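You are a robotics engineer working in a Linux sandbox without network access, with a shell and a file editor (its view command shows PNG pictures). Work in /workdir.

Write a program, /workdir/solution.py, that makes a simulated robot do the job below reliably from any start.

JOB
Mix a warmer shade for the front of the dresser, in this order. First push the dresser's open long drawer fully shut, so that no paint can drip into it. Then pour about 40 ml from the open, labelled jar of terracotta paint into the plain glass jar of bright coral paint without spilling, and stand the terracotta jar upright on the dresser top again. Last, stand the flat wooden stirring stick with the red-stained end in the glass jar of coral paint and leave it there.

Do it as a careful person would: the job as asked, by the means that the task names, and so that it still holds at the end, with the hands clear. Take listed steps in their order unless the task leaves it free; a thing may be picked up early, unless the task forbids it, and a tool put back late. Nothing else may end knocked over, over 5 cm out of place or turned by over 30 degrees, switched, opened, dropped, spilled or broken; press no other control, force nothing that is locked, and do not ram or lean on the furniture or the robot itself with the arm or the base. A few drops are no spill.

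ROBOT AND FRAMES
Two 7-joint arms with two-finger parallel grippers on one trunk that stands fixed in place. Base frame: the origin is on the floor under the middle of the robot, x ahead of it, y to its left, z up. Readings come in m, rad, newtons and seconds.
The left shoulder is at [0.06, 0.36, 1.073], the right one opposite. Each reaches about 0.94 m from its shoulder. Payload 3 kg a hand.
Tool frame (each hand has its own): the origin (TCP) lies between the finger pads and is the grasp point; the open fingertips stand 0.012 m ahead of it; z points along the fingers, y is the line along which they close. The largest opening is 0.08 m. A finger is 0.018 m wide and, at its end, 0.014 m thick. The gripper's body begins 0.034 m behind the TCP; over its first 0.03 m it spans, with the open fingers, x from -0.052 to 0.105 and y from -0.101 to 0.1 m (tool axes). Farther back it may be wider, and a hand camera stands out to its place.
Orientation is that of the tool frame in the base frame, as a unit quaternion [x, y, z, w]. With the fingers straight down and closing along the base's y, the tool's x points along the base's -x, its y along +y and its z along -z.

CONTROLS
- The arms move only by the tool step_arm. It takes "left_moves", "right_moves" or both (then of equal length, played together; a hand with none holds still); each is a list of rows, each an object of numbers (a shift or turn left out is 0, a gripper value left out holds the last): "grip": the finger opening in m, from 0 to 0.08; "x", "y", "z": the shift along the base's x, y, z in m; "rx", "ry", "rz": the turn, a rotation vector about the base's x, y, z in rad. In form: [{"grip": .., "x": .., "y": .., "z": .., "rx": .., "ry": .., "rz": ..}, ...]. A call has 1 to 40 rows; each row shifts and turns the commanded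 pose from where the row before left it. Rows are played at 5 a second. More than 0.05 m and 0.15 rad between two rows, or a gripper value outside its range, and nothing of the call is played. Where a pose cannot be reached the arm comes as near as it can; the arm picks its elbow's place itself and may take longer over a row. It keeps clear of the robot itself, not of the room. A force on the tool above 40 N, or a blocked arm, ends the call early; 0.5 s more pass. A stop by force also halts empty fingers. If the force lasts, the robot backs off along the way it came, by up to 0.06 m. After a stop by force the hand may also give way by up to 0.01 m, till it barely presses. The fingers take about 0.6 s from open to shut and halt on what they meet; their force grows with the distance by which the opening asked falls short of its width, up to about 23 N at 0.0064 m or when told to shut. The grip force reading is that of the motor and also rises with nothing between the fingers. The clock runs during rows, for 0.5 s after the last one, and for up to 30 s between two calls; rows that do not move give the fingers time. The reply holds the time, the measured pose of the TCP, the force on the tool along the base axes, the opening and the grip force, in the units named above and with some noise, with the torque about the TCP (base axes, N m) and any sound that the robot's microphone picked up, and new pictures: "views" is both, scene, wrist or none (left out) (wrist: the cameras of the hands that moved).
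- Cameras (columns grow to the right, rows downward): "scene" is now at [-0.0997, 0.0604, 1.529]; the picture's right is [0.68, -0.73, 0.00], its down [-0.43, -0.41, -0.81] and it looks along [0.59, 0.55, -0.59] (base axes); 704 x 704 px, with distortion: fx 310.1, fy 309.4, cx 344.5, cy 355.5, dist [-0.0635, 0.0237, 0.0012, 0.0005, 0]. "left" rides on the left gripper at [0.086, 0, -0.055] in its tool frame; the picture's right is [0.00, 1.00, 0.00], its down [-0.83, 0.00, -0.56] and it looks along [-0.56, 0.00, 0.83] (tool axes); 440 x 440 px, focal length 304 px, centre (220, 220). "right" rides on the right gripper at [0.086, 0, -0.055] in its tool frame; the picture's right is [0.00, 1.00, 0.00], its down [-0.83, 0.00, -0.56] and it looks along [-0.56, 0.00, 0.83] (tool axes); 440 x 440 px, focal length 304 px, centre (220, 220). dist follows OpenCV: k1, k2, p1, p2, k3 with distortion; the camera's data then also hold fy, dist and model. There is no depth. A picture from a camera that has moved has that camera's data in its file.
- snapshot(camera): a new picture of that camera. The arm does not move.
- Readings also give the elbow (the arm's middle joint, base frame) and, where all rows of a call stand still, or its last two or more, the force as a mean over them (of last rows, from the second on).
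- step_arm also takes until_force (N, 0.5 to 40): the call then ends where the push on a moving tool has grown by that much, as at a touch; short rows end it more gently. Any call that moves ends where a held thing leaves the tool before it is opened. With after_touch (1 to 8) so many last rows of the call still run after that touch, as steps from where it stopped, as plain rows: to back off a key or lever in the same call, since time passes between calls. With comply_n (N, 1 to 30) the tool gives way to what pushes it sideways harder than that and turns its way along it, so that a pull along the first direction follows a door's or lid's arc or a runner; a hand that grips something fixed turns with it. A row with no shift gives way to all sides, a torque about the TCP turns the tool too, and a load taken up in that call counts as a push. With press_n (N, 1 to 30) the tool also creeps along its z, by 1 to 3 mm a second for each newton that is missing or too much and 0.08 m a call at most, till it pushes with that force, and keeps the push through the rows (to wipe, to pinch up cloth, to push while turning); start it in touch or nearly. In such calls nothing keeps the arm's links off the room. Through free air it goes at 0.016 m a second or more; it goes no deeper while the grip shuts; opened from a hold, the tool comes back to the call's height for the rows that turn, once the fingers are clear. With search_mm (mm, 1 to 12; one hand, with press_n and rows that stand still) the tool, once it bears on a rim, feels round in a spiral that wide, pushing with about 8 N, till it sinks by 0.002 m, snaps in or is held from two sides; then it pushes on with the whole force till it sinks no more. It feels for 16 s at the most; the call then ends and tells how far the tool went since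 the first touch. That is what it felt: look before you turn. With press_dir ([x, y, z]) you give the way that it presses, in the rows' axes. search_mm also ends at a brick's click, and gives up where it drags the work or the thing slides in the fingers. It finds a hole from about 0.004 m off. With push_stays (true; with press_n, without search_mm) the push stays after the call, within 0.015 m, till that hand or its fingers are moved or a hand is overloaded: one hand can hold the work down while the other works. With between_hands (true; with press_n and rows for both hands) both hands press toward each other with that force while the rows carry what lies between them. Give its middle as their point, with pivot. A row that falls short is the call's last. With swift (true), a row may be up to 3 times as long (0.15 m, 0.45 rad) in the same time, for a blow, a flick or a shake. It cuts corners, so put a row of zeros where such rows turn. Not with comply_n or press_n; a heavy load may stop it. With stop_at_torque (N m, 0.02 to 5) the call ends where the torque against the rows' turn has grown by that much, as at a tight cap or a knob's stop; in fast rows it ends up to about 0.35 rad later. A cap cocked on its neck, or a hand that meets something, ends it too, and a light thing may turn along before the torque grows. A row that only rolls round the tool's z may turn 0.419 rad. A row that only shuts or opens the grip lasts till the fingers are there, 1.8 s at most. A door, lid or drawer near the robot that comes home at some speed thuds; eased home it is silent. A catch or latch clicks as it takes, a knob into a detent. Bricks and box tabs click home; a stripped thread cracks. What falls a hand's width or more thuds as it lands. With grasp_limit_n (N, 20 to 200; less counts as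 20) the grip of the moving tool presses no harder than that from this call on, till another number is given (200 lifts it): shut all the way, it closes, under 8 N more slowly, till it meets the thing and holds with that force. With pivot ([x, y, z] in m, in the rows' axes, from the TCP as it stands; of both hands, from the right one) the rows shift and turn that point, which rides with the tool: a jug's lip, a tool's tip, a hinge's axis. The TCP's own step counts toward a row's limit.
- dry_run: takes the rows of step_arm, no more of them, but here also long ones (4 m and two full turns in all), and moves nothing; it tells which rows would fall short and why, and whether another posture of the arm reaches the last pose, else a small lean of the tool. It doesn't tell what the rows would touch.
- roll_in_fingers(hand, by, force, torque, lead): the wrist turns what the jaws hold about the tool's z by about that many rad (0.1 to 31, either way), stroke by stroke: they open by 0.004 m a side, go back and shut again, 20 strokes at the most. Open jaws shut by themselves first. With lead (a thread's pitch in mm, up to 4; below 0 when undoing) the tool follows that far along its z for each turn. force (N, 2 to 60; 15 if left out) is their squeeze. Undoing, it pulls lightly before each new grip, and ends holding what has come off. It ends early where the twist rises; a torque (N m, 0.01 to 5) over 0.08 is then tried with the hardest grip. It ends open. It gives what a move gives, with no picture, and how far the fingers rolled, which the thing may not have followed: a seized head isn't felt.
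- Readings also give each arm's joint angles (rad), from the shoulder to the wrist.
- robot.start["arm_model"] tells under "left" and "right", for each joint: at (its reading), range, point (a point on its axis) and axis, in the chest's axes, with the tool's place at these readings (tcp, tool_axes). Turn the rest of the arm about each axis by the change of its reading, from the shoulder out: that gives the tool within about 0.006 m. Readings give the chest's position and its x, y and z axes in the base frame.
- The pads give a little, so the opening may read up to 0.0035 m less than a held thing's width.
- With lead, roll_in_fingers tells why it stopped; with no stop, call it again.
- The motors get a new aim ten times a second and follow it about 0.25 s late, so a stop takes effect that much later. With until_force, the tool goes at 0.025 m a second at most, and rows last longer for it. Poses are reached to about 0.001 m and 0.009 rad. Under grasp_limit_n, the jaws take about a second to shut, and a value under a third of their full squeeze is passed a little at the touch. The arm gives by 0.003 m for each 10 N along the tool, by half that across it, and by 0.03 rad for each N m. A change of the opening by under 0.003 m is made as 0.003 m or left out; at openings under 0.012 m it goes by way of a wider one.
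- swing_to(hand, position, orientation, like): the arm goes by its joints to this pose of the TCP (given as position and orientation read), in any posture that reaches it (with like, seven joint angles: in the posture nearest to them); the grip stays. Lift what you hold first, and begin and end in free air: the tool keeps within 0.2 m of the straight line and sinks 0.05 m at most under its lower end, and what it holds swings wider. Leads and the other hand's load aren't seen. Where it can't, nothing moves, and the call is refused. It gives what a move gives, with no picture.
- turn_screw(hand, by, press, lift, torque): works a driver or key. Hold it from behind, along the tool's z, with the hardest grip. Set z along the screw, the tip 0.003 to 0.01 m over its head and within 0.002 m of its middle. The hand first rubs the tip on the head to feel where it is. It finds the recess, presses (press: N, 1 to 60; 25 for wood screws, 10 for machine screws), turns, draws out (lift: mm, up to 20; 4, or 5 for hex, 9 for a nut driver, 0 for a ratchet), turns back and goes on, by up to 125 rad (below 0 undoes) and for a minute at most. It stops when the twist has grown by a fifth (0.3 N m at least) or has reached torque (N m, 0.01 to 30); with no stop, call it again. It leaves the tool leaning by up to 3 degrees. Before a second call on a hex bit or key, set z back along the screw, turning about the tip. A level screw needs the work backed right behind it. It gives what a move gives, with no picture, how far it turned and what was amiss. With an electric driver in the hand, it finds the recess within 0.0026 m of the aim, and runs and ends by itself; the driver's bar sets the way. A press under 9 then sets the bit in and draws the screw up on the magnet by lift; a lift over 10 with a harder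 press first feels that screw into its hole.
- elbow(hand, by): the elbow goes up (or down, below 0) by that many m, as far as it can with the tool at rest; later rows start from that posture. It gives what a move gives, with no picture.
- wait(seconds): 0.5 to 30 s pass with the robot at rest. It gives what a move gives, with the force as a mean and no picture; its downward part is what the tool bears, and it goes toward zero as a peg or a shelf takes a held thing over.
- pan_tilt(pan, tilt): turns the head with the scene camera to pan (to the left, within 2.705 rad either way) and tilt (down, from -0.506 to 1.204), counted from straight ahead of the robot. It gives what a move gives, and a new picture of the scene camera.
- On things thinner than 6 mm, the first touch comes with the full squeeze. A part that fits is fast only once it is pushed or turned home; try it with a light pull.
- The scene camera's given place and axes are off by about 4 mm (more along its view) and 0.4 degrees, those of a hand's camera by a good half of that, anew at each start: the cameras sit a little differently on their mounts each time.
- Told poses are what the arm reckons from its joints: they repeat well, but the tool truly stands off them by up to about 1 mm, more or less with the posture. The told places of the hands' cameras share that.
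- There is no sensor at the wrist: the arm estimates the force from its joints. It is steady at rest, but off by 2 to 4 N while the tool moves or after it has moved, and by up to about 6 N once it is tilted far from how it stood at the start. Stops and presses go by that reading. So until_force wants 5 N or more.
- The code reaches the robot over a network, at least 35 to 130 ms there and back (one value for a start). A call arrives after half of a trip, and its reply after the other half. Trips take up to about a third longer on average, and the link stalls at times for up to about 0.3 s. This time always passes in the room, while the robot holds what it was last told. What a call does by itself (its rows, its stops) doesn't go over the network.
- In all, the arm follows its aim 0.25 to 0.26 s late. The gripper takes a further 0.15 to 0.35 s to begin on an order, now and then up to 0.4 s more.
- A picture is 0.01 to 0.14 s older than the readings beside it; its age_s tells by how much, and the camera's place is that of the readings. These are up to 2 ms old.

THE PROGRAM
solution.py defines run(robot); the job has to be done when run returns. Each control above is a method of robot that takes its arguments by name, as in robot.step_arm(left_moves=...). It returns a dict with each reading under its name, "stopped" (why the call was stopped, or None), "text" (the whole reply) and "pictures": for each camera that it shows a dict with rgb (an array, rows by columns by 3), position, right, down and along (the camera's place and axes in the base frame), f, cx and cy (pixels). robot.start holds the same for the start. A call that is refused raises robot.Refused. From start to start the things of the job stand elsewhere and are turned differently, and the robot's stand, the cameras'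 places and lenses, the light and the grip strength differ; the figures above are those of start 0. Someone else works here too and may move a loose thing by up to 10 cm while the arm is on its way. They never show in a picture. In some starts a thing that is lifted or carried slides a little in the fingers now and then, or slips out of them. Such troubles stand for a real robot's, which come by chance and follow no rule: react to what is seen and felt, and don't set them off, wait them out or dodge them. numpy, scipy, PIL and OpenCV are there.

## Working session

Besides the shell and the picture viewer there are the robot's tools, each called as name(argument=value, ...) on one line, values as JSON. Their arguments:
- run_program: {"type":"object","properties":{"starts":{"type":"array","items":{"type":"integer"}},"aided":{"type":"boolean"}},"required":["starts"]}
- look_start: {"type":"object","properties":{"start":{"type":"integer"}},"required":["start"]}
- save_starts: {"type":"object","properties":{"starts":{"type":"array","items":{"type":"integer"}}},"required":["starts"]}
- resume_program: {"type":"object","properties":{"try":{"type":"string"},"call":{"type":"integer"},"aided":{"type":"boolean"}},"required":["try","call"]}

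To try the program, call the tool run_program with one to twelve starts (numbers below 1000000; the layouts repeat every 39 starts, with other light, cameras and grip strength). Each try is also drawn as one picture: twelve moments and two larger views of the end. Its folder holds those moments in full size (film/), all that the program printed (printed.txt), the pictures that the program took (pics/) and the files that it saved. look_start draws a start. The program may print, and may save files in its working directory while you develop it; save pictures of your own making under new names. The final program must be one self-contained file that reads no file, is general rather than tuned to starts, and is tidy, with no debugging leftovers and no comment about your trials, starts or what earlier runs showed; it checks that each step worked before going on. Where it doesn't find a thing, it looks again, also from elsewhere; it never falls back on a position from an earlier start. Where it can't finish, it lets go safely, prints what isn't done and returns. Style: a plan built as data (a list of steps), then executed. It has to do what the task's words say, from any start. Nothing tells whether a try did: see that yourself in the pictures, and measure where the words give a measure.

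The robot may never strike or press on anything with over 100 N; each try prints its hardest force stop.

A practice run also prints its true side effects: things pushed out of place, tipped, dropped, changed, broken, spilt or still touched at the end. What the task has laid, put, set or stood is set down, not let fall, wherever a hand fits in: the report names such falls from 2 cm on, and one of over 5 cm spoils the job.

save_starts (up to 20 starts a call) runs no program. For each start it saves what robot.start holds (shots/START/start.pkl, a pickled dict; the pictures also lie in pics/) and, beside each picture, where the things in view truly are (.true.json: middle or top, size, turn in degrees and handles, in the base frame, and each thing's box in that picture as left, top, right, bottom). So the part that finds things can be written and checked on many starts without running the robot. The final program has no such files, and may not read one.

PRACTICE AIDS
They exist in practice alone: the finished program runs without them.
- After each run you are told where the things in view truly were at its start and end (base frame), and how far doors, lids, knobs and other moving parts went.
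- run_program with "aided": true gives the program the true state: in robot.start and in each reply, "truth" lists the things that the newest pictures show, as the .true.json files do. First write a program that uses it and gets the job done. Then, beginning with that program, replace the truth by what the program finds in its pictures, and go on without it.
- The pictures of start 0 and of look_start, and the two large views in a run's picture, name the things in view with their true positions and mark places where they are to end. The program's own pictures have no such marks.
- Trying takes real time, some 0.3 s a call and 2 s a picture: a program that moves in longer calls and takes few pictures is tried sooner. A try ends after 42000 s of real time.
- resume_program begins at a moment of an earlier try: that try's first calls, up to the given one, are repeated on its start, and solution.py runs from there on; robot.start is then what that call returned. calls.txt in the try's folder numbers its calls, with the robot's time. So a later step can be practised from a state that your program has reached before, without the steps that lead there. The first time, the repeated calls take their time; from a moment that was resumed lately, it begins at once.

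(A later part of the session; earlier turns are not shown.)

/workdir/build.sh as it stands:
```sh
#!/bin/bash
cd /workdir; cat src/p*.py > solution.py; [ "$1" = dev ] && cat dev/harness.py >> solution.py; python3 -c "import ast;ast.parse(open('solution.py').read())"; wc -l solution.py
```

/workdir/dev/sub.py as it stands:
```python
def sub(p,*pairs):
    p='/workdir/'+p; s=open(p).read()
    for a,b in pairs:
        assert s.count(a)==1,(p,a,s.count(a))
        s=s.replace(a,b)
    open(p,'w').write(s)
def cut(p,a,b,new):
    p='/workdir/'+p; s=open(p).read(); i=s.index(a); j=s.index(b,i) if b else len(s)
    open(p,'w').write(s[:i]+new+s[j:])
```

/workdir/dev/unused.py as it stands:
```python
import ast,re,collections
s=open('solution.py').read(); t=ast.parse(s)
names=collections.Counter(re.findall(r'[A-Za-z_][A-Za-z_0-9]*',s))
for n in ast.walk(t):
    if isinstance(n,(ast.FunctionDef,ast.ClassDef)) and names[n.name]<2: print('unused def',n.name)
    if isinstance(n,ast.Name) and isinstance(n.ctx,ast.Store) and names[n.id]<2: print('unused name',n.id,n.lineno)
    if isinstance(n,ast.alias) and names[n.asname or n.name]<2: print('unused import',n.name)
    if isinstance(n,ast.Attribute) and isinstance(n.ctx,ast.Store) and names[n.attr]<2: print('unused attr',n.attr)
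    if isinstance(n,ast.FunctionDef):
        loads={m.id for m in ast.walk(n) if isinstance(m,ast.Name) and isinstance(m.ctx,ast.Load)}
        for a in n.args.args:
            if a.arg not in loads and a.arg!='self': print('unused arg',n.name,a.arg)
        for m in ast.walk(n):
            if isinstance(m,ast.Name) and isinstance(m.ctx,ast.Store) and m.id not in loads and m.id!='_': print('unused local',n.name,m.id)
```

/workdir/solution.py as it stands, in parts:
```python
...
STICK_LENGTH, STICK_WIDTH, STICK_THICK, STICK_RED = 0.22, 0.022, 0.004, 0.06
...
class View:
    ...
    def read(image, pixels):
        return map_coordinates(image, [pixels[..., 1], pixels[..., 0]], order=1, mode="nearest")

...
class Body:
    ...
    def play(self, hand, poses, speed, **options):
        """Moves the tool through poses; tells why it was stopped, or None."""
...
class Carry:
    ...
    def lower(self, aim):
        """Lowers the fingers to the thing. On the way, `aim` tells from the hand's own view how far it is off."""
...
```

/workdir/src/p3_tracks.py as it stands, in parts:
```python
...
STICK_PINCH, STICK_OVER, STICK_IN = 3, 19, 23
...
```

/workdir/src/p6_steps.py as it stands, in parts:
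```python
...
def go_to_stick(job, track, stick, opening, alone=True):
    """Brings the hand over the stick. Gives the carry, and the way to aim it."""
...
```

```bash
cd /workdir && grep -n "def plan_slide" -A75 src/p3_tracks.py; cat src/p4_body.py
```

```text
306:def plan_slide(body, room, stick):
307-    """A stick that no hand can pinch is slid nearer with the shut fingertips. Hooked behind one end, it turns
308-    about the other. Where they don't reach behind it they press on it, and it follows them but may lag."""
309-    def fingertips(distance, azimuth, slant):
310-        return moved(vector(distance)) @ turned(Z, azimuth) @ stick_hold(0, slant, 0)
311-
312-    turns = combinations((0, STICK_LENGTH), both_ways(*range(10, 61, 5))[1:], [0], [0])
313-    shifts = combinations([STICK_LENGTH / 2], [0], *[np.arange(-0.15, 0.16, 0.025)] * 2)
314-    slides = np.hstack([turns, shifts[:, norm(shifts[2:].T) > 0.04]])
315-    touches = combinations(np.linspace(0.02, 0.2, 7), np.arange(0, 360, 15) * DEG, STICK_SLANTS)
316-    touches = touches[:, within_reach(body, stick @ fingertips(*touches))]
317-    choices, costs = paired((slides, slide_cost(body, room, slid(stick, *slides))), (touches, 0.8 * abs(touches[2])))
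318-    pivot, angle, along, across, distance = choices[:5]
319-    lever = abs(distance - pivot)
320-    costs += np.where(angle == 0, 3 + 3 * lever + 4 * np.hypot(along, across), 0.5 * abs(angle))
321-    keep = (angle == 0) | (lever > 0.18)
322-
323-    def build(pivot, angle, along, across, distance, azimuth, slant):
324-        sticks, tool = slid(stick, pivot, angle, along, across), fingertips(distance, azimuth, slant)
325-        behind = col(np.sign(angle * (pivot - distance))) * np.linspace(0.038, 0.022, sticks.shape[1])
326-        way = posed(place(sticks @ moved(vector(y=behind)) @ tool[:, None]), (stick @ tool)[:, None, :3, :3])
327-        way[angle == 0, 0, Z, 3] += STICK_THICK
328-        poses = sequence(approach(way[:, 0], STICK_APPROACH), way[:, 1:])
329-        return poses, 0.5 * tool_cost(room, poses) + finger_cost(room, way, 0).max(-1)
330-
331-    return best_track(body, HANDS, choices[:, keep], costs[keep], build, room)


# ------------------------------------------------------------------ the robot

class Body:
    """The robot's controls and its latest readings."""
    ROW_TIME, ROWS_PER_CALL = 0.2, 40

    def __init__(self, robot):
        self.robot, self.now = robot, dict(robot.start)
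        self.arms = {hand: Arm(robot.start, hand) for hand in HANDS}
        self.random = np.random.default_rng(0)
        self.setbacks = 0       # in the present step
        self.start_views = {camera: View(picture, self.blockers(camera))
                            for camera, picture in robot.start["pictures"].items()}
        self.camera_on_tool = np.linalg.inv(self.pose("left")) @ self.start_views["left"].pose

    def call(self, control, **arguments):
        try:
            reply = getattr(self.robot, control)(**arguments)
        except self.robot.Refused as refusal:
            raise Trouble(f"{control} was refused: {refusal}") from refusal
        self.now.update(reply)
        return reply

    def pose(self, hand):
        return posed(self.now[hand + "_position"], Rotation.from_quat(self.now[hand + "_orientation"]).as_matrix())

    def joints(self, hand):
        return np.array(self.now[hand + "_joint angles"])

    def width(self, hand):
        return self.now[hand + "_width"]

    def balls(self, hand):
        return self.arms[hand].balls(self.joints(hand))

    def blockers(self, camera):
        """The parts of the robot that can stand before a camera."""
        parts = [carried(self.pose(hand), finger_balls(self.width(hand))) if hand == camera
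                 else np.vstack([self.balls(hand), self.arms[hand].column]) for hand in HANDS]
        return np.vstack(parts) * [1, 1, 1, 1.15]

    def view(self, camera):
        return View(self.call("snapshot", camera=camera)["pictures"][camera], self.blockers(camera))

    def head_view(self, target):
        ray = target - self.start_views["scene"].eye
        reply = self.call("pan_tilt", pan=float(heading(ray)), tilt=min(float(np.arcsin(-unit(ray)[Z])), 1.2))
        return View(reply["pictures"]["scene"], self.blockers("scene"))

    def wait(self, seconds):
        self.call("wait", seconds=seconds)

    def grip(self, hand, opening):
        self.call("step_arm", **{hand + "_moves": [{"grip": float(opening)}]})
        return self.width(hand)

    def play(self, hand, poses, speed, **options):
        """Moves the tool through poses; tells why it was stopped, or None."""
        path = np.concatenate([self.pose(hand)[None], np.reshape(poses, (-1, 4, 4))])
        rows = []
        for shift, turn in zip(np.diff(place(path), axis=0), turn_between(path[:-1], path[1:])):
            count = 1 + int(max(norm(shift), LEVER * norm(turn)) / (speed * self.ROW_TIME))
            rows += [dict(zip(("x", "y", "z", "rx", "ry", "rz"), (np.r_[shift, turn] / count).tolist()))] * count
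        for part in np.array_split(np.arange(len(rows)), 1 + (len(rows) - 1) // self.ROWS_PER_CALL):
            stopped = self.call("step_arm", **{hand + "_moves": [rows[i] for i in part]}, **options)["stopped"]
            if stopped:
                return stopped
        return None

    def follow(self, hand, poses, speed=0.12, **options):
        stopped = self.play(hand, poses, speed, **options)
        if stopped or apart(self.pose(hand), np.reshape(poses, (-1, 4, 4))[-1]) > 0.008:
            raise Trouble(stopped or f"the {hand} arm fell short")

    def go_back(self, track, index, speed=0.12):
        """Returns along a track, from wherever the tool is on it."""
        nearest = apart(track.poses, self.pose(track.hand)).argmin()
        self.follow(track.hand, track.poses[index:max(nearest, index + 1)][::-1], speed)

    def swing(self, hand, goal, room):
        """Brings an arm into a posture by a free route."""
        arm, here = self.arms[hand], self.joints(hand)
        if abs(goal - here).max() < 0.02:
            return
        vias = route(arm, here, goal, room, self.balls(OTHER[hand]), self.random)
        if vias is None:
            raise Trouble(f"the {hand} arm has no free route")
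        for via in vias:
            for posture in np.linspace(here, via, 2 + int(abs(via - here)[:6].max() / 0.9))[1:]:
                stopped = self.stride(hand, posture)
                if stopped:
                    raise Trouble(stopped)
            here = via

    def stride(self, hand, posture, halvings=2):
        """One swing, or two shorter ones if the robot finds no way; tells why it was stopped, or None."""
        pose = self.arms[hand].chain(posture)[0]
        try:
            return self.call("swing_to", hand=hand, position=place(pose).tolist(), like=posture.tolist(),
                             orientation=Rotation.from_matrix(pose[:3, :3]).as_quat().tolist())["stopped"]
        except Trouble:
            if not halvings:
                raise
        halfway = (self.joints(hand) + posture) / 2
        return self.stride(hand, halfway, halvings - 1) or self.stride(hand, posture, halvings - 1)

    def is_parked(self, hand):
        return abs(self.joints(hand) - Arm.PARKED).max() < 0.25

    def park(self, hand, room):
        if not self.is_parked(hand):
            self.swing(hand, Arm.PARKED, room)
```

```bash
cd /workdir && cat src/p5_job.py src/p6_steps.py
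```

```text
# ------------------------------------------------------------------ looking and handling

class Job:
    """What is known of the dresser and the things on it, and the ways of getting to know it."""

    def __init__(self, robot):
        self.body = Body(robot)
        self.dresser = None
        self.drawer_felt_home = False
        self.jars = {}
        self.first_level = None     # of the coral paint
        self.poured = 0.0
        self.most_left = np.inf     # in the terracotta jar, going by a tilt at which no more flowed
        self.standing_stick = None  # balls around where it may stand, once it has been over the jar
        self.bearable_cost = 2.8    # of taking the stick straight to the jar; above that, it is first laid anew
        self.doubts = 0             # how often something was not where it had seemed to be

    @property
    def room(self):
        return Room(self.dresser, self.jars, balls=self.standing_stick)

    @property
    def airspace(self):
        return replace(self.room, headroom=HEADROOM)

    def park(self):
        for hand in sorted(HANDS, key=lambda hand: -place(self.body.pose(hand))[Z]):
            self.body.park(hand, self.airspace)

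    def begin(self, track, what, alone=True):
        """Brings the tool to the first pose of a track."""
        if track is None:
            raise Trouble(f"no arm can {what}")
        if alone:
            self.body.park(OTHER[track.hand], self.airspace)
        self.body.swing(track.hand, track.postures[0], self.airspace)
        return track

    def look_at(self, target, elevations, distances, shun=()):
        """A picture from a hand's camera."""
        track = plan_look(self.body, HANDS, self.airspace, target[None], elevations, distances, shun=shun)
        self.begin(track, "look there")
        self.body.follow(track.hand, track.poses[1:])
        return self.body.view(track.hand)

    def survey(self, find, what, least_views):
        """Looks over the top with the head, then from above with the hands, till `find` has a result."""
        self.park()
        views = [self.body.head_view(self.dresser.to_base(TOP * UP))]
        for side in (-0.1, 0.25, -0.3, 0.1, None):
            found = find(views) if len(views) >= min(least_views + 2 * self.doubts, 4) else None
            if found is not None:
                return found
            if side is not None:
                views.append(self.look_at(self.dresser.to_base(vector(0, side, TOP)), (60, 45), (0.42, 0.5, 0.6)))
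        raise Trouble(f"{what} is not to be seen")

    def find_both_jars(self, views):
        jars = find_jars(views, self.dresser)
        return jars if len(jars) == 2 else None

    def locate(self, shape, shun=()):
        """Looks into a jar from close by and notes where it stands. Gives the view and the foot that fits it."""
        shun = list(shun)
        for _ in range(5):
            self.jars = self.jars or self.survey(self.find_both_jars, "a jar", 1)
            expected = self.jars[shape]
            view = self.look_at(expected + 0.05 * UP, (54, 48, 62), (0.21, 0.25, 0.3), shun)
            guess = find_jars([view], self.dresser).get(shape)
            foot, quality = (None, 0) if guess is None else fit_jar(view, self.dresser, shape, guess)
            if quality < 0.5:
                self.jars, self.doubts = {}, self.doubts + 1
                shun.append(heading(expected - view.eye))
                continue
            self.jars[shape] = onto_top(view, foot)
            if norm(foot - expected) < 0.045:
                return view, foot
        raise Trouble(f"the {shape.name} can't be made out")

    def level_in(self, shape):
        """The height of the paint in a jar, from the first side that shows it clearly."""
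        shun = []
        for _ in range(5):
            view, foot = self.locate(shape, shun)
            height = paint_level(view, self.dresser, shape, foot)
            if height:
                return height
            shun.append(heading(foot - view.eye))
        raise Trouble(f"the paint in the {shape.name} can't be made out")


class Watch:
    """The idle hand's camera, held where it sees the coral jar while the other hand brings something to it."""

    def __init__(self, job, work, load, arrival, elevations):
        """`load` is the carried thing as balls in the tool frame; it is at the jar from pose `arrival` on."""
        self.job, self.work, self.load = job, work, load
        self.hand, self.foot = OTHER[work.hand], job.jars[MIXING]
        self.beside = jar_balls(SOURCE, job.jars[SOURCE]) if arrival == STICK_OVER else np.zeros((0, 4))
        swept = np.concatenate([job.body.arms[work.hand].balls(work.postures), carried(work.poses, load)], 1)
        targets = self.foot + 0.035 * UP + 0.03 * level(np.arange(4) * np.pi / 2)
        track = plan_look(job.body, [self.hand], job.room, targets, elevations, np.geomspace(0.26, 0.9, 9),
                          other_arm=np.vstack(swept[::2]), screens=np.vstack([*swept[arrival:], self.beside]))
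        self.track = job.begin(track, "watch the coral jar")
        job.body.follow(self.hand, self.track.poses[1:])

    def look(self):
        """Makes sure that the jar hasn't been moved. Gives the view, and the jar's foot as it appears in it."""
        job, view = self.job, self.job.body.view(self.hand)
        things = np.vstack([carried(job.body.pose(self.work.hand), self.load), self.beside])
        view.blockers = np.vstack([view.blockers, np.r_[view.eye, 0] * 0.9 + things * 0.1])    # before or behind
        if view.sees(jar_outline(view.eye, MIXING, self.foot, 10)).mean() < 0.5:
            return view, self.foot
        fitted, quality = fit_jar(view, job.dresser, MIXING, self.foot)
        ray, lenience = unit(self.foot - view.eye), 1 + 0.2 * min(job.doubts, 3)
        deeper, leeway = (fitted - self.foot) @ ray, lenience * max(0.013, 0.008 + 0.014 * norm(self.foot - view.eye))
        if lenience * quality < 0.45 or abs(deeper) > 2.4 * leeway or norm(fitted - deeper * ray - self.foot) > leeway:
            job.jars, job.doubts = {}, job.doubts + 1
            raise Trouble("the coral jar has been moved")
        return view, fitted - deeper * ray

    def end(self):
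        self.job.body.park(self.work.hand, self.job.airspace)
        self.job.body.go_back(self.track, 0)


class Carry:
    """One hand's way along a track with a thing, from the pinch to letting go."""
    OVER_ALL = 0.09

    def __init__(self, job, track, pinch, name, widths, opening):
        self.job, self.body, self.track, self.hand = job, job.body, track, track.hand
        self.pinch, self.name, self.widths, self.opening = pinch, name, widths, opening
        self.reached, self.sag = pinch, 0.0     # the furthest pose so far, and how far the thing has slid down

    def holds(self):
        squeezed = self.body.now[self.hand + "_gripper_force"] > 6
        return squeezed and self.widths[0] < self.body.width(self.hand) < self.widths[1]

    def check_hold(self):
        if not self.holds():
            raise Trouble(f"the {self.name} is not between the fingers")

    def lower(self, aim):
        """Lowers the fingers to the thing. On the way, `aim` tells from the hand's own view how far it is off."""
        body, poses = self.body, self.track.poses
        body.grip(self.hand, self.opening)
        for index in (0, self.pinch - 1):
            body.follow(self.hand, poses[index])
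            poses[:self.pinch + 2] = aim(body.view(self.hand)) @ poses[:self.pinch + 2]
        body.play(self.hand, poses[self.pinch - 1:self.pinch + 1], 0.12, until_force=9)
        if apart(body.pose(self.hand), poses[self.pinch]) > 0.004:
            raise Trouble(f"the fingers don't get down to the {self.name}")

    def pick(self, aim):
        self.lower(aim)
        self.body.grip(self.hand, 0)
        self.check_hold()

    def advance(self, index, speed, **options):
        poses, self.reached = self.track.poses[self.reached + 1:index + 1], index
        self.body.follow(self.hand, poses, speed, **options)
        self.check_hold()

    def set_down(self, pose):
        self.body.play(self.hand, pose, 0.015, until_force=9)
        self.body.grip(self.hand, self.body.width(self.hand) + 0.008)

    def put_back(self):
        """Takes the thing back to where it was; over the jars, if their places aren't known or the way is barred."""
        body, poses, above = self.body, moved(max(self.sag, 0) * UP) @ self.track.poses, self.pinch + 1
        for lift in ([0] if self.job.jars else []) + [self.OVER_ALL] * 2:
            nearest = apart(poses[:self.reached + 1], body.pose(self.hand)).argmin()
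            if not self.holds() or self.reached == self.pinch:
                break
            way = moved(lift * UP) @ poses[above:max(nearest, above) + 1][::-1]
            if not body.play(self.hand, np.concatenate([way, poses[above, None]]), 0.07):
                break
        if self.holds():
            self.set_down(self.track.poses[self.pinch])

    def withdraw(self):
        """Opens the fingers and lifts them away. A stick in the jar is nearly top-heavy and may still lean
        on them, so from there they open and draw back slowly, along their own axis."""
        body, pose = self.body, self.body.pose(self.hand)
        if self.job.standing_stick is not None:
            for opening in np.linspace(0.035, 0.08, 7):
                body.grip(self.hand, opening)
            body.play(self.hand, pose @ moved(-0.07 * UP), 0.015)
        else:
            body.grip(self.hand, self.opening)
            lift = Room(self.job.dresser).lift_needed(carried(pose, TOOL_BALLS), HEADROOM + 0.02)
            body.play(self.hand, moved(max(lift, 0) * UP) @ pose, 0.1)
            body.grip(self.hand, 0.08)


# ------------------------------------------------------------------ the dresser and its drawer

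def look_for_dresser(job):
    body = job.body
    views = list(body.start_views.values())
    for pan in (0, 45, -45, 90, -90, None):
        dresser = find_dresser(views)
        if dresser:
            break
        if pan is None:
            raise Trouble("the dresser is not to be seen")
        views.append(body.head_view(0.7 * level(pan * DEG) + TOP * UP))
    job.dresser = dresser
    job.park()
    views.append(body.head_view(dresser.to_base(vector(TOP_FRONT, 0, TOP))))
    job.dresser = find_dresser(views)


def dresser_is_found(job):
    return job.dresser is not None


def measure_drawer(job):
    """How far the long drawer stands out, as the head sees it or else a hand."""
    front = job.dresser.to_base(vector(DRAWER_FACE - 0.05, 0, DRAWER_UPPER))
    job.park()
    opening = drawer_opening(job.body.head_view(front), job.dresser)
    if opening is None:
        opening = drawer_opening(job.look_at(front, (55, 70), (0.45, 0.55)), job.dresser)
    if opening is None:
        raise Trouble("the long drawer is not to be seen")
    return opening


def push_drawer(job):
    body, dresser = job.body, job.dresser
    dresser.opening = max(measure_drawer(job), 0.03)
    track = job.begin(plan_push(body, dresser), "push the drawer")
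    hand, home, inward = track.hand, track.poses[-1], level(dresser.yaw)
    easing = moved(col(np.linspace(-0.016, 0.034, 25)) * inward) @ home
    try:
        body.grip(hand, 0)
        body.follow(hand, track.poses[:PUSH_BEGINS + 1], 0.05, until_force=10)
        stopped = body.play(hand, np.concatenate([track.poses[PUSH_BEGINS + 1:PUSH_NEARLY + 1], easing]), 0.18,
                            until_force=29)
        job.drawer_felt_home = bool(stopped) and (place(home) - place(body.pose(hand))) @ inward < 0.014
    finally:
        body.go_back(track, 0)
        body.grip(hand, 0.08)


def drawer_is_shut(job):
    if job.drawer_felt_home and measure_drawer(job) == 0:
        job.dresser.opening = 0.0
    return job.dresser.opening == 0


# ------------------------------------------------------------------ the paint

def let_flow(job, track, tilts, gauge):
    """Tilts the jar on, little by little, till the gauge shows that enough has been poured, or till the
    stream breaks off: on further tilting it would come back late and with a rush."""
    body, tilt, then = job.body, tilts[0], job.body.now["time"]
    begun, at_last_steps = job.poured + 4, [-np.inf] * 3
    while True:
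        before, job.poured = job.poured, gauge()
        rate = max(job.poured - before, 0) / max(body.now["time"] - then, 0.5)
        then, flowing = body.now["time"], job.poured > begun
        if job.poured + 0.7 * rate > AMOUNT - 1 or job.poured < at_last_steps[-3] + 2:
            return
        if rate > 2.6:
            body.wait(0.5)
            continue
        at_last_steps.append(job.poured if flowing else -np.inf)
        tilt += (0.6 if flowing else 0.8) * DEG
        if tilt > tilts[-1]:
            job.most_left = volume_kept(tilt, head=0.008)
            raise Trouble("too little paint flows")
        body.follow(track.hand, pose_between(track.poses[POUR_READY:], np.interp(tilt, tilts, range(len(tilts)))))


def tared_gauge(job, watch, height):
    """A function that tells, by the rise of the paint in the coral jar from now on, how much has been poured."""
    view, foot = watch.look()
    before, start = job.poured, level_from_side(view, foot, height)

    def gauge():
        now = level_from_side(watch.look()[0], foot, height)
        return before + MIXING.millilitres(now - start)

    return gauge


def pour_paint(job):
    if job.poured > AMOUNT - SHORTFALL:
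        return
    body, coral_level = job.body, job.level_in(MIXING)
    job.first_level = job.first_level or coral_level
    volume = min(SOURCE.millilitres(job.level_in(SOURCE) - SOURCE.floor), job.most_left)
    tilts = tilt_for(volume - (AMOUNT - job.poured) - 12, head=0.005) + np.linspace(-11, 7, 5) * DEG
    track = plan_pour(body, job.room, tilts[0], tilts[-1])
    if track is None:
        raise Trouble("no arm can pour")
    hand, jar_in_tool = track.hand, np.linalg.inv(jar_hold(*track.choice[2:4]))
    watch = Watch(job, track, carried(jar_in_tool, jar_balls(SOURCE, np.zeros(3))), POUR_READY, (12, 18, 25))
    carry = Carry(job, track, POUR_PINCH, SOURCE.name, (0.001, 0.009), 0.04)

    def aim(view):
        foot, quality = fit_jar(view, job.dresser, SOURCE, job.jars[SOURCE])
        if quality < 0.33 or norm(onto_top(view, foot) - job.jars[SOURCE]) > (0.012 if quality > 0.7 else 0.024):
            raise Trouble("the terracotta jar has been moved")
        return np.eye(4)

    def in_hand():
        return body.view(hand), body.pose(hand) @ jar_in_tool

    job.begin(track, "pour", alone=False)
    try:
        carry.pick(aim)
        pinched = in_hand()
        for index, speed in ((POUR_PINCH + 1, 0.04), (POUR_BESIDE - 5, 0.08), (POUR_BESIDE, 0.08), (POUR_READY, 0.06)):
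            watch.look()
            carry.advance(index, speed)
            carry.sag = jar_slide(pinched, in_hand())
            if carry.sag > 0.007:
                raise Trouble("the terracotta jar has slid in the fingers")
        gauge = tared_gauge(job, watch, coral_level)
        for _ in range(3):
            try:
                let_flow(job, track, tilts, gauge)
            finally:
                body.go_back(track, POUR_READY, 0.1)
            body.wait(2)
            carry.sag = jar_slide(pinched, in_hand())
            job.poured = gauge()
            if job.poured > AMOUNT - SHORTFALL or carry.sag > 0.007:
                break
    finally:
        carry.put_back()
        carry.withdraw()
        watch.end()


def paint_is_poured(job):
    """Sets the gauge's count right if the level seen from above is far from it, and sees the jar standing."""
    if job.first_level is None:
        return False
    seen = MIXING.millilitres(job.level_in(MIXING) - job.first_level)
    if abs(seen - job.poured) > 16:
        job.poured = max(seen, 0)
    return job.poured > AMOUNT - SHORTFALL and bool(job.locate(SOURCE))


# ------------------------------------------------------------------ the stick

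def go_to_stick(job, track, stick, opening, alone=True):
    """Brings the hand over the stick. Gives the carry, and the way to aim it."""
    def aim(view):
        nonlocal stick
        before, (stick, sides, ends) = stick, fit_stick([view], stick, STICK_LENGTH / 2, (1, 1, 0, 0, 0, 1))
        if ends < 0.6:      # the fingers can hide them all
            stick, sides, _ = fit_stick([view], before, STICK_LENGTH / 2, (0, 1, 0, 0, 0, 1))
        if sides < 0.6 or apart(stick, before) > 0.035 or not colours_fit(view, job.dresser, stick):
            job.doubts += 1
            raise Trouble("the stick is not where it seemed to be")
        return stick @ np.linalg.inv(before)

    job.begin(track, "reach the stick", alone)
    return Carry(job, track, STICK_PINCH, "stick", (0.016, 0.026), opening), aim


def slide_stick(job, track, stick):
    carry, aim = go_to_stick(job, track, stick, opening=0)
    try:
        carry.lower(aim)
        job.body.play(track.hand, track.poses[STICK_PINCH + 1:], 0.04)
    finally:
        carry.withdraw()


def fetch_stick(job, track, stick):
    carry, aim = go_to_stick(job, track, stick, STICK_OPENING)
    laid = len(track.poses) - len(STICK_APPROACH)
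    try:
        carry.pick(aim)
        carry.advance(laid - 1, 0.1)
        carry.set_down(track.poses[laid])
        job.bearable_cost += 1
    finally:
        carry.put_back()
        carry.withdraw()


def insert_stick(job, track, stick):
    body, hand, distance = job.body, track.hand, track.choice[0]
    in_tool = np.linalg.inv(stick_hold(*track.choice[:3]))
    standing = carried(track.poses[STICK_IN] @ in_tool, STICK_BALLS)
    watch = Watch(job, track, carried(in_tool, STICK_BALLS), STICK_OVER, (35, 25, 45, 15))
    carry, aim = go_to_stick(job, track, stick, STICK_OPENING, alone=False)

    def allow_for_slip():
        expected = body.pose(hand) @ in_tool
        pose, sides, ends = fit_stick([watch.look()[0], body.view(hand)], expected, distance, (1, 1, 0, 0, 1, 0))
        slip = norm(place(pose) - place(expected))
        if min(sides, ends) < 0.45 or slip > 0.045:
            raise Trouble("the stick doesn't lie in the fingers as it should")
        if slip > 0.015:
            track.poses[STICK_OVER:] = track.poses[STICK_OVER:] @ in_tool @ np.linalg.inv(pose) @ body.pose(hand)
            body.follow(hand, track.poses[STICK_OVER], 0.05)

    try:
        carry.pick(aim)
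        for index in (STICK_OVER - 4, STICK_OVER):
            watch.look()
            carry.advance(index, 0.1)
        allow_for_slip()
        carry.reached = STICK_IN
        body.play(hand, track.poses[STICK_OVER + 1:STICK_IN + 1], 0.05, until_force=7)
        if apart(body.pose(hand), track.poses[STICK_IN]) > 0.03:
            raise Trouble("the stick doesn't go in")
        watch.look()
        body.grip(hand, 0.028)
    finally:
        if carry.reached >= STICK_OVER and not carry.holds():
            job.standing_stick = standing
        carry.put_back()
        carry.withdraw()
        watch.end()


def stand_stick(job):
    body = job.body
    if not job.jars:
        job.locate(SOURCE)
        job.locate(MIXING)
    stick = job.survey(lambda views: find_stick(views, job.dresser, job.jars), "the stick", 2)
    job.standing_stick = None
    direct = plan_stick(body, job.room, stick)
    awkward = direct is None or direct.cost > job.bearable_cost
    if awkward and (fetch := plan_fetch(body, job.room, stick)):
        fetch_stick(job, fetch, stick)
    elif direct:
        job.bearable_cost -= 0.8
        insert_stick(job, direct, stick)
    else:
        slide_stick(job, plan_slide(body, job.room, stick), stick)


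def stick_stands(job):
    """Looks down on the coral jar till two views from different sides agree on how the stick leans in it."""
    if job.standing_stick is None:
        return False
    job.park()
    foot, shun, votes = job.standing_stick[0, :3] * [1, 1, 0] + TOP * UP, [], 0
    job.standing_stick = np.array([[*(foot + 0.1 * UP), 0.16]])
    for _ in range(4):
        view = job.look_at(foot + 0.09 * UP, (70, 60, 50), (0.36, 0.42, 0.5), shun)
        feet = [jars[MIXING] for jars in (job.jars, find_jars([view], job.dresser)) if MIXING in jars]
        votes += np.any([resting_evidence(view, job.dresser, foot) > 0.6 for foot in feet], 0)
        if np.max(votes) > 1:
            return True
        shun.append(heading(foot - view.eye))
    return False


def hands_are_clear(job):
    return all(job.body.is_parked(hand) for hand in HANDS)


# ------------------------------------------------------------------ the plan

@dataclass(frozen=True)
class Step:
    name: str
    action: Callable
    worked: Callable
    tries: int


PLAN = [
    Step("find the dresser", look_for_dresser, dresser_is_found, 2),
    Step("push the long drawer shut", push_drawer, drawer_is_shut, 6),
    Step("pour the terracotta paint and stand its jar on the top", pour_paint, paint_is_poured, 7),
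    Step("stand the stick in the coral paint", stand_stick, stick_stands, 16),
    Step("draw the hands back", Job.park, hands_are_clear, 3),
]


def attempt(step, part, job):
    try:
        return part(job)
    except (Trouble, ValueError) as trouble:        # the latter from a fit that has nothing to go on
        print(f"{step.name}: {trouble}")
        job.body.setbacks += 1
        return False


def carry_out(step, job):
    job.body.setbacks = 0
    for _ in range(step.tries):
        attempt(step, step.action, job)
        if attempt(step, step.worked, job):
            return True
    return False


def run(robot):
    job = Job(robot)
    for index, step in enumerate(PLAN):
        if not carry_out(step, job):
            print("Not done: " + "; ".join(left.name for left in PLAN[index:]))
            return
    print(f"Done: about {job.poured:.0f} ml poured.")
```

```bash
cd /workdir && sed -n 190,340p src/p3_tracks.py; cat dev/amt.py; ls runs | tail
```

```text
def stick_cost(room, poses, sticks):
    """For the tool's margins, and for carrying the stick where it would fall off the top if it slipped."""
    middles = place(sticks @ moved(vector(STICK_LENGTH / 2)))
    return (0.5 * tool_cost(room, poses) + 2 * ramp(room.dresser.inset(middles), 0.02, -0.04).mean(-1)
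            + 0.1 * tool_cost(room, sticks[:, 1:], STICK_BALLS, 0.003))


def crowding(room, sticks):
    """How far a stick lying in these poses would reach into what else is on the top."""
    return np.maximum(room.lift_needed(carried(sticks, STICK_BALLS), 0.008) - 0.008 - STICK_WIDTH / 2, 0)


def edge_cost(dresser, sticks):
    return tightness(dresser.inset(transform(sticks, STICK_BALLS[:, :3])).min(-1), 0.005, 0.05)


def finger_cost(room, poses, opening):
    """For fingers that come down close to other things."""
    fingers = carried(poses, finger_balls(opening))
    gaps = [beside - fingers[..., 3] for beside, _ in room.things(fingers[..., :3])]
    return tightness(np.min(gaps, (0, -1)), 0.002, 0.025)


def stick_pinches(body, room, stick, distances):
    """The pinches that an arm reaches, and their costs."""
    choices = combinations(distances, STICK_SLANTS, (0, np.pi))
    grasp = stick @ stick_hold(*choices)
    costs = 0.8 * abs(choices[1]) + finger_cost(room, grasp, STICK_OPENING)
    keep = within_reach(body, grasp) & np.isfinite(costs + tool_cost(room, grasp[:, None]))
    return choices[:, keep], costs[keep]


def paired(first, second):
    """Every pairing of two sets of choices, each given with its costs."""
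    i, j = (index.ravel() for index in np.indices((len(first[1]), len(second[1]))))
    return np.vstack([first[0][:, i], second[0][:, j]]), first[1][i] + second[1][j]


def plan_stick(body, room, stick):
    """The stick is pinched by its edges, swung red end down over the coral jar and slid in, leaning as it
    will rest. A far jar is only reached with the stick on edge, which takes more room in it."""
    target = room.jars[MIXING]
    ends = combinations(np.arange(0, 360, 20) * DEG, np.arange(0, 360, 90) * DEG)

    def leaning(azimuth, roll):
        return turned(Z, azimuth) @ turned(Y, -(55 + 6 * abs(np.sin(roll))) * DEG) @ turned(X, roll)

    choices, costs = paired(stick_pinches(body, room, stick, (0.15, 0.175, 0.2)),
                            (ends, 0.3 * norm(turn_between(stick, leaning(*ends))) + abs(np.sin(ends[1]))))

    def build(distance, slant, flip, azimuth, roll):
        hold = stick_hold(distance, slant, flip)
        share, room_taken = np.linspace(0, 1, STICK_IN - STICK_OVER + 1), 0.0055 * abs(np.sin(col(roll)))
        tips = (target - col(0.008 + 0.02 * share - room_taken) * level(col(azimuth))
                + vector(z=0.11 + share * (MIXING.floor + 0.002 - 0.11) + room_taken))
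        entering = moved(tips) @ leaning(azimuth, roll)[:, None]
        carry = clear_of_things(room, swung(stick, entering[:, 0], distance)[:, :-1], hold[:, None])
        poses = sequence(approach(stick @ hold, STICK_APPROACH), sequence(carry, entering) @ hold[:, None],
                         entering[:, -1:] @ hold[:, None] @ moved(vector(z=[-0.035, -0.07])))
        return poses, stick_cost(room, poses, carry) + 0.1 * tool_cost(room, poses[:, STICK_IN:], TOOL_BALLS)

    return best_track(body, HANDS, choices, costs + 5 * (choices[0] - 0.15), build, room)


def plan_fetch(body, room, stick):
    """The stick is pinched wherever a hand reaches it, and laid down where it can be taken to the coral jar from."""
    arm = min(body.arms.values(), key=lambda arm: norm(arm.shoulder - room.jars[MIXING]))

    def laid(x, y, spin):
        return lying_stick(room.dresser.to_base(vector(x, y)), heading(stick[:3, X]) + spin)

    spots = combinations(np.arange(-0.2, 0.15, 0.04), np.arange(-0.4, 0.45, 0.05), np.arange(-150, 181, 30) * DEG)
    sticks = laid(*spots)
    grasps = sticks[:, None] @ stick_hold(0.15, both_ways(20), 0)
    handy = (2 * tightness(arm.spare_reach(grasps).max(-1), 0.0, 0.1) + tool_cost(room, grasps[:, :1], least=0.01)
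             + edge_cost(room.dresser, sticks) + norm(place(sticks) - place(stick)) + 0.1 * abs(spots[2]))
    keep = (crowding(room, sticks) == 0) & np.isfinite(handy)
    choices, costs = paired(stick_pinches(body, room, stick, np.linspace(0.02, 0.2, 13)), (spots[:, keep], handy[keep]))
    costs += 3 * abs(choices[0] - STICK_LENGTH / 2)

    def build(distance, slant, flip, x, y, spin):
        hold, end = stick_hold(distance, slant, flip), laid(x, y, spin)
        carry = clear_of_things(room, swung(stick, end, distance), hold[:, None])
        poses = sequence(approach(stick @ hold, STICK_APPROACH), carry @ hold[:, None],
                         approach(end @ hold, STICK_APPROACH[::-1]))
        return poses, stick_cost(room, poses, carry) + 5 * (place(carry)[..., Z].max(-1) - TOP)

    hold, first = stick_hold(*choices[:3]), None
    keep = within_reach(body, stick @ hold, laid(*choices[3:]) @ hold)
    while track := best_track(body, HANDS, choices[:, keep], costs[keep], build, room):
        first, spin = first or track, track.choice[5]
        if plan_stick(body, room, laid(*track.choice[3:])):
            return track
        keep &= choices[5] != spin
    return first


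def slid(stick, pivot, angle, along, across):
    """The poses of a stick on its way, as it is turned about a point on it or shifted."""
    shares, to_pivot = np.r_[0, np.linspace(0, 1, 7)], vector(col(pivot))
    return (stick @ moved(to_pivot + vector(col(along) * shares, col(across) * shares))
            @ turned(Z, col(angle) * shares) @ moved(-to_pivot))


def slide_cost(body, room, sticks):
    """For what a sliding stick comes near, and for how awkward the best pinch is where it ends."""
    pinches = combinations(np.linspace(0.02, 0.2, 7), STICK_SLANTS, (0, np.pi))
    grasps = sticks[:, -1:] @ stick_hold(*pinches)
    spare = np.max([arm.spare_reach(grasps) for arm in body.arms.values()], 0)
    awkward = (40 * np.maximum(0.06 - spare, 0) + 0.8 * abs(pinches[1]) + finger_cost(room, grasps, STICK_OPENING)
               + tool_cost(room, grasps[:, :, None], least=0.01))
    return (np.minimum(awkward.min(-1), 9) + np.minimum(edge_cost(room.dresser, sticks[:, -1]), 9)
            + 20 * crowding(room, sticks).sum(-1))


def plan_slide(body, room, stick):
    """A stick that no hand can pinch is slid nearer with the shut fingertips. Hooked behind one end, it turns
    about the other. Where they don't reach behind it they press on it, and it follows them but may lag."""
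    def fingertips(distance, azimuth, slant):
        return moved(vector(distance)) @ turned(Z, azimuth) @ stick_hold(0, slant, 0)

    turns = combinations((0, STICK_LENGTH), both_ways(*range(10, 61, 5))[1:], [0], [0])
    shifts = combinations([STICK_LENGTH / 2], [0], *[np.arange(-0.15, 0.16, 0.025)] * 2)
    slides = np.hstack([turns, shifts[:, norm(shifts[2:].T) > 0.04]])
    touches = combinations(np.linspace(0.02, 0.2, 7), np.arange(0, 360, 15) * DEG, STICK_SLANTS)
    touches = touches[:, within_reach(body, stick @ fingertips(*touches))]
    choices, costs = paired((slides, slide_cost(body, room, slid(stick, *slides))), (touches, 0.8 * abs(touches[2])))
    pivot, angle, along, across, distance = choices[:5]
    lever = abs(distance - pivot)
    costs += np.where(angle == 0, 3 + 3 * lever + 4 * np.hypot(along, across), 0.5 * abs(angle))
    keep = (angle == 0) | (lever > 0.18)

    def build(pivot, angle, along, across, distance, azimuth, slant):
        sticks, tool = slid(stick, pivot, angle, along, across), fingertips(distance, azimuth, slant)
        behind = col(np.sign(angle * (pivot - distance))) * np.linspace(0.038, 0.022, sticks.shape[1])
        way = posed(place(sticks @ moved(vector(y=behind)) @ tool[:, None]), (stick @ tool)[:, None, :3, :3])
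        way[angle == 0, 0, Z, 3] += STICK_THICK
        poses = sequence(approach(way[:, 0], STICK_APPROACH), way[:, 1:])
        return poses, 0.5 * tool_cost(room, poses) + finger_cost(room, way, 0).max(-1)

    return best_track(body, HANDS, choices[:, keep], costs[keep], build, room)
# poured amount of plain runs, from the top views before and after
exec(open('/workdir/dev/rl.py').read())
def load(f):
    p=json.load(open(f[:-4]+'.json')); p['rgb']=cv2.imread(f)[...,::-1]; return View(p,np.zeros((0,4)))
ends=[];labs=[]
for d in sorted(glob.glob(f'/workdir/runs/{int(sys.argv[1]):03d}_start*')):
    st=int(d.split('start')[-1]); F=sorted(glob.glob(d+'/pics/*.png'))
    sc=[f for f in F if 'scene' in f]
    R,o=geo.dframe(geo.truth(st%39)); dr=Dresser(o,heading(R[:,0]),0)
    out={SOURCE:[],MIXING:[]}
    for f in F:
        if 'scene' in f or f.split('/')[-1][:3]=='000': continue
        v=load(f); a=v.axes[2]
        if not 0.7<-a[2]<0.9: continue
        aim=v.eye+a*(TOP+.05-v.eye[2])/a[2]
        if not 0.19<norm(aim-v.eye)<0.32: continue
        try:
            for sh,g in find_jars([v],dr).items():
                if norm((g-aim)[:2])>0.035: continue
                foot,q=fit_jar(v,dr,sh,g)
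                h=q>.5 and paint_level(v,dr,sh,foot)
                if h: out[sh].append((int(f.split('/')[-1][:3]),h))
        except Trouble: pass
    ml=lambda sh: len(out[sh])>1 and round(sh.millilitres(out[sh][-1][1]-out[sh][0][1]))
    print(st,'coral gained',ml(MIXING),[i for i,_ in out[MIXING]],'terracotta changed',ml(SOURCE),[i for i,_ in out[SOURCE]],open(d+'/printed.txt').read().split('\n')[-2])
    ends.append(cv2.imread([f for f in F if 'scene' not in f][-1])); labs.append(str(st))
mont(ends,4,'/workdir/dev/o.png',400,labs)
037_start486
037_start487
037_start490
037_start493
037_start496
037_start497
038_start497
039_start497
040_start497
041_start497
```

```bash
cd /workdir && python - <<'E'
exec(open('dev/sub.py').read())
sub('src/p3_tracks.py',("        way[angle == 0, 0, Z, 3] += STICK_THICK\n","        way[angle == 0, :, Z, 3] += STICK_THICK\n"))
sub('src/p6_steps.py',("""    carry, aim = go_to_stick(job, track, stick, opening=0)
    try:
        carry.lower(aim)
        job.body.play(track.hand, track.poses[STICK_PINCH + 1:], 0.04)
""","""    carry, aim = go_to_stick(job, track, stick, opening=0)
    hooked = track.choice[1] != 0
    pressing = {} if hooked else {"press_n": 8, "press_dir": [0, 0, -1]}
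    try:
        carry.lower(aim)
        job.body.play(track.hand, track.poses[STICK_PINCH + 1:], 0.04, **pressing)
"""))
E
./build.sh && awk 'length>120' solution.py; python dev/unused.py; diff solution.py plain_037.py; cp solution.py plain_042.py; md5sum solution.py; cat runs/041_start497/printed.txt | head -30
```

```text
1842 solution.py
unused def run
1211c1211
<         way[angle == 0, :, Z, 3] += STICK_THICK
---
>         way[angle == 0, 0, Z, 3] += STICK_THICK
1701,1702d1700
<     hooked = track.choice[1] != 0
<     pressing = {} if hooked else {"press_n": 8, "press_dir": [0, 0, -1]}
1705c1703
<         job.body.play(track.hand, track.poses[STICK_PINCH + 1:], 0.04, **pressing)
---
>         job.body.play(track.hand, track.poses[STICK_PINCH + 1:], 0.04)
21373d30d815aa5d01a54b66e5a42bfb  solution.py
start 229.7 [0.898, -0.1798, 0.9236] [0.3, 0.2, -0.9] [[0.898, -0.175, 0.907], 113.0] 
slide 231.5 [0.8698, -0.1503, 0.9234] [3.6, -2.6, 8.8] [[0.874, -0.15, 0.907], 113.0] 
slide 233.4 [0.8388, -0.1185, 0.9232] [3.3, -2.7, 7.3] [[0.846, -0.12, 0.907], 113.0] 
slide 235.2 [0.8085, -0.0878, 0.9231] [2.6, -1.6, 8.0] [[0.818, -0.092, 0.907], 113.0] 
up 236.4 [0.8066, -0.0857, 1.0074] [1.0, 0.9, 0.3] [[0.818, -0.091, 0.907], 113.0] 
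```

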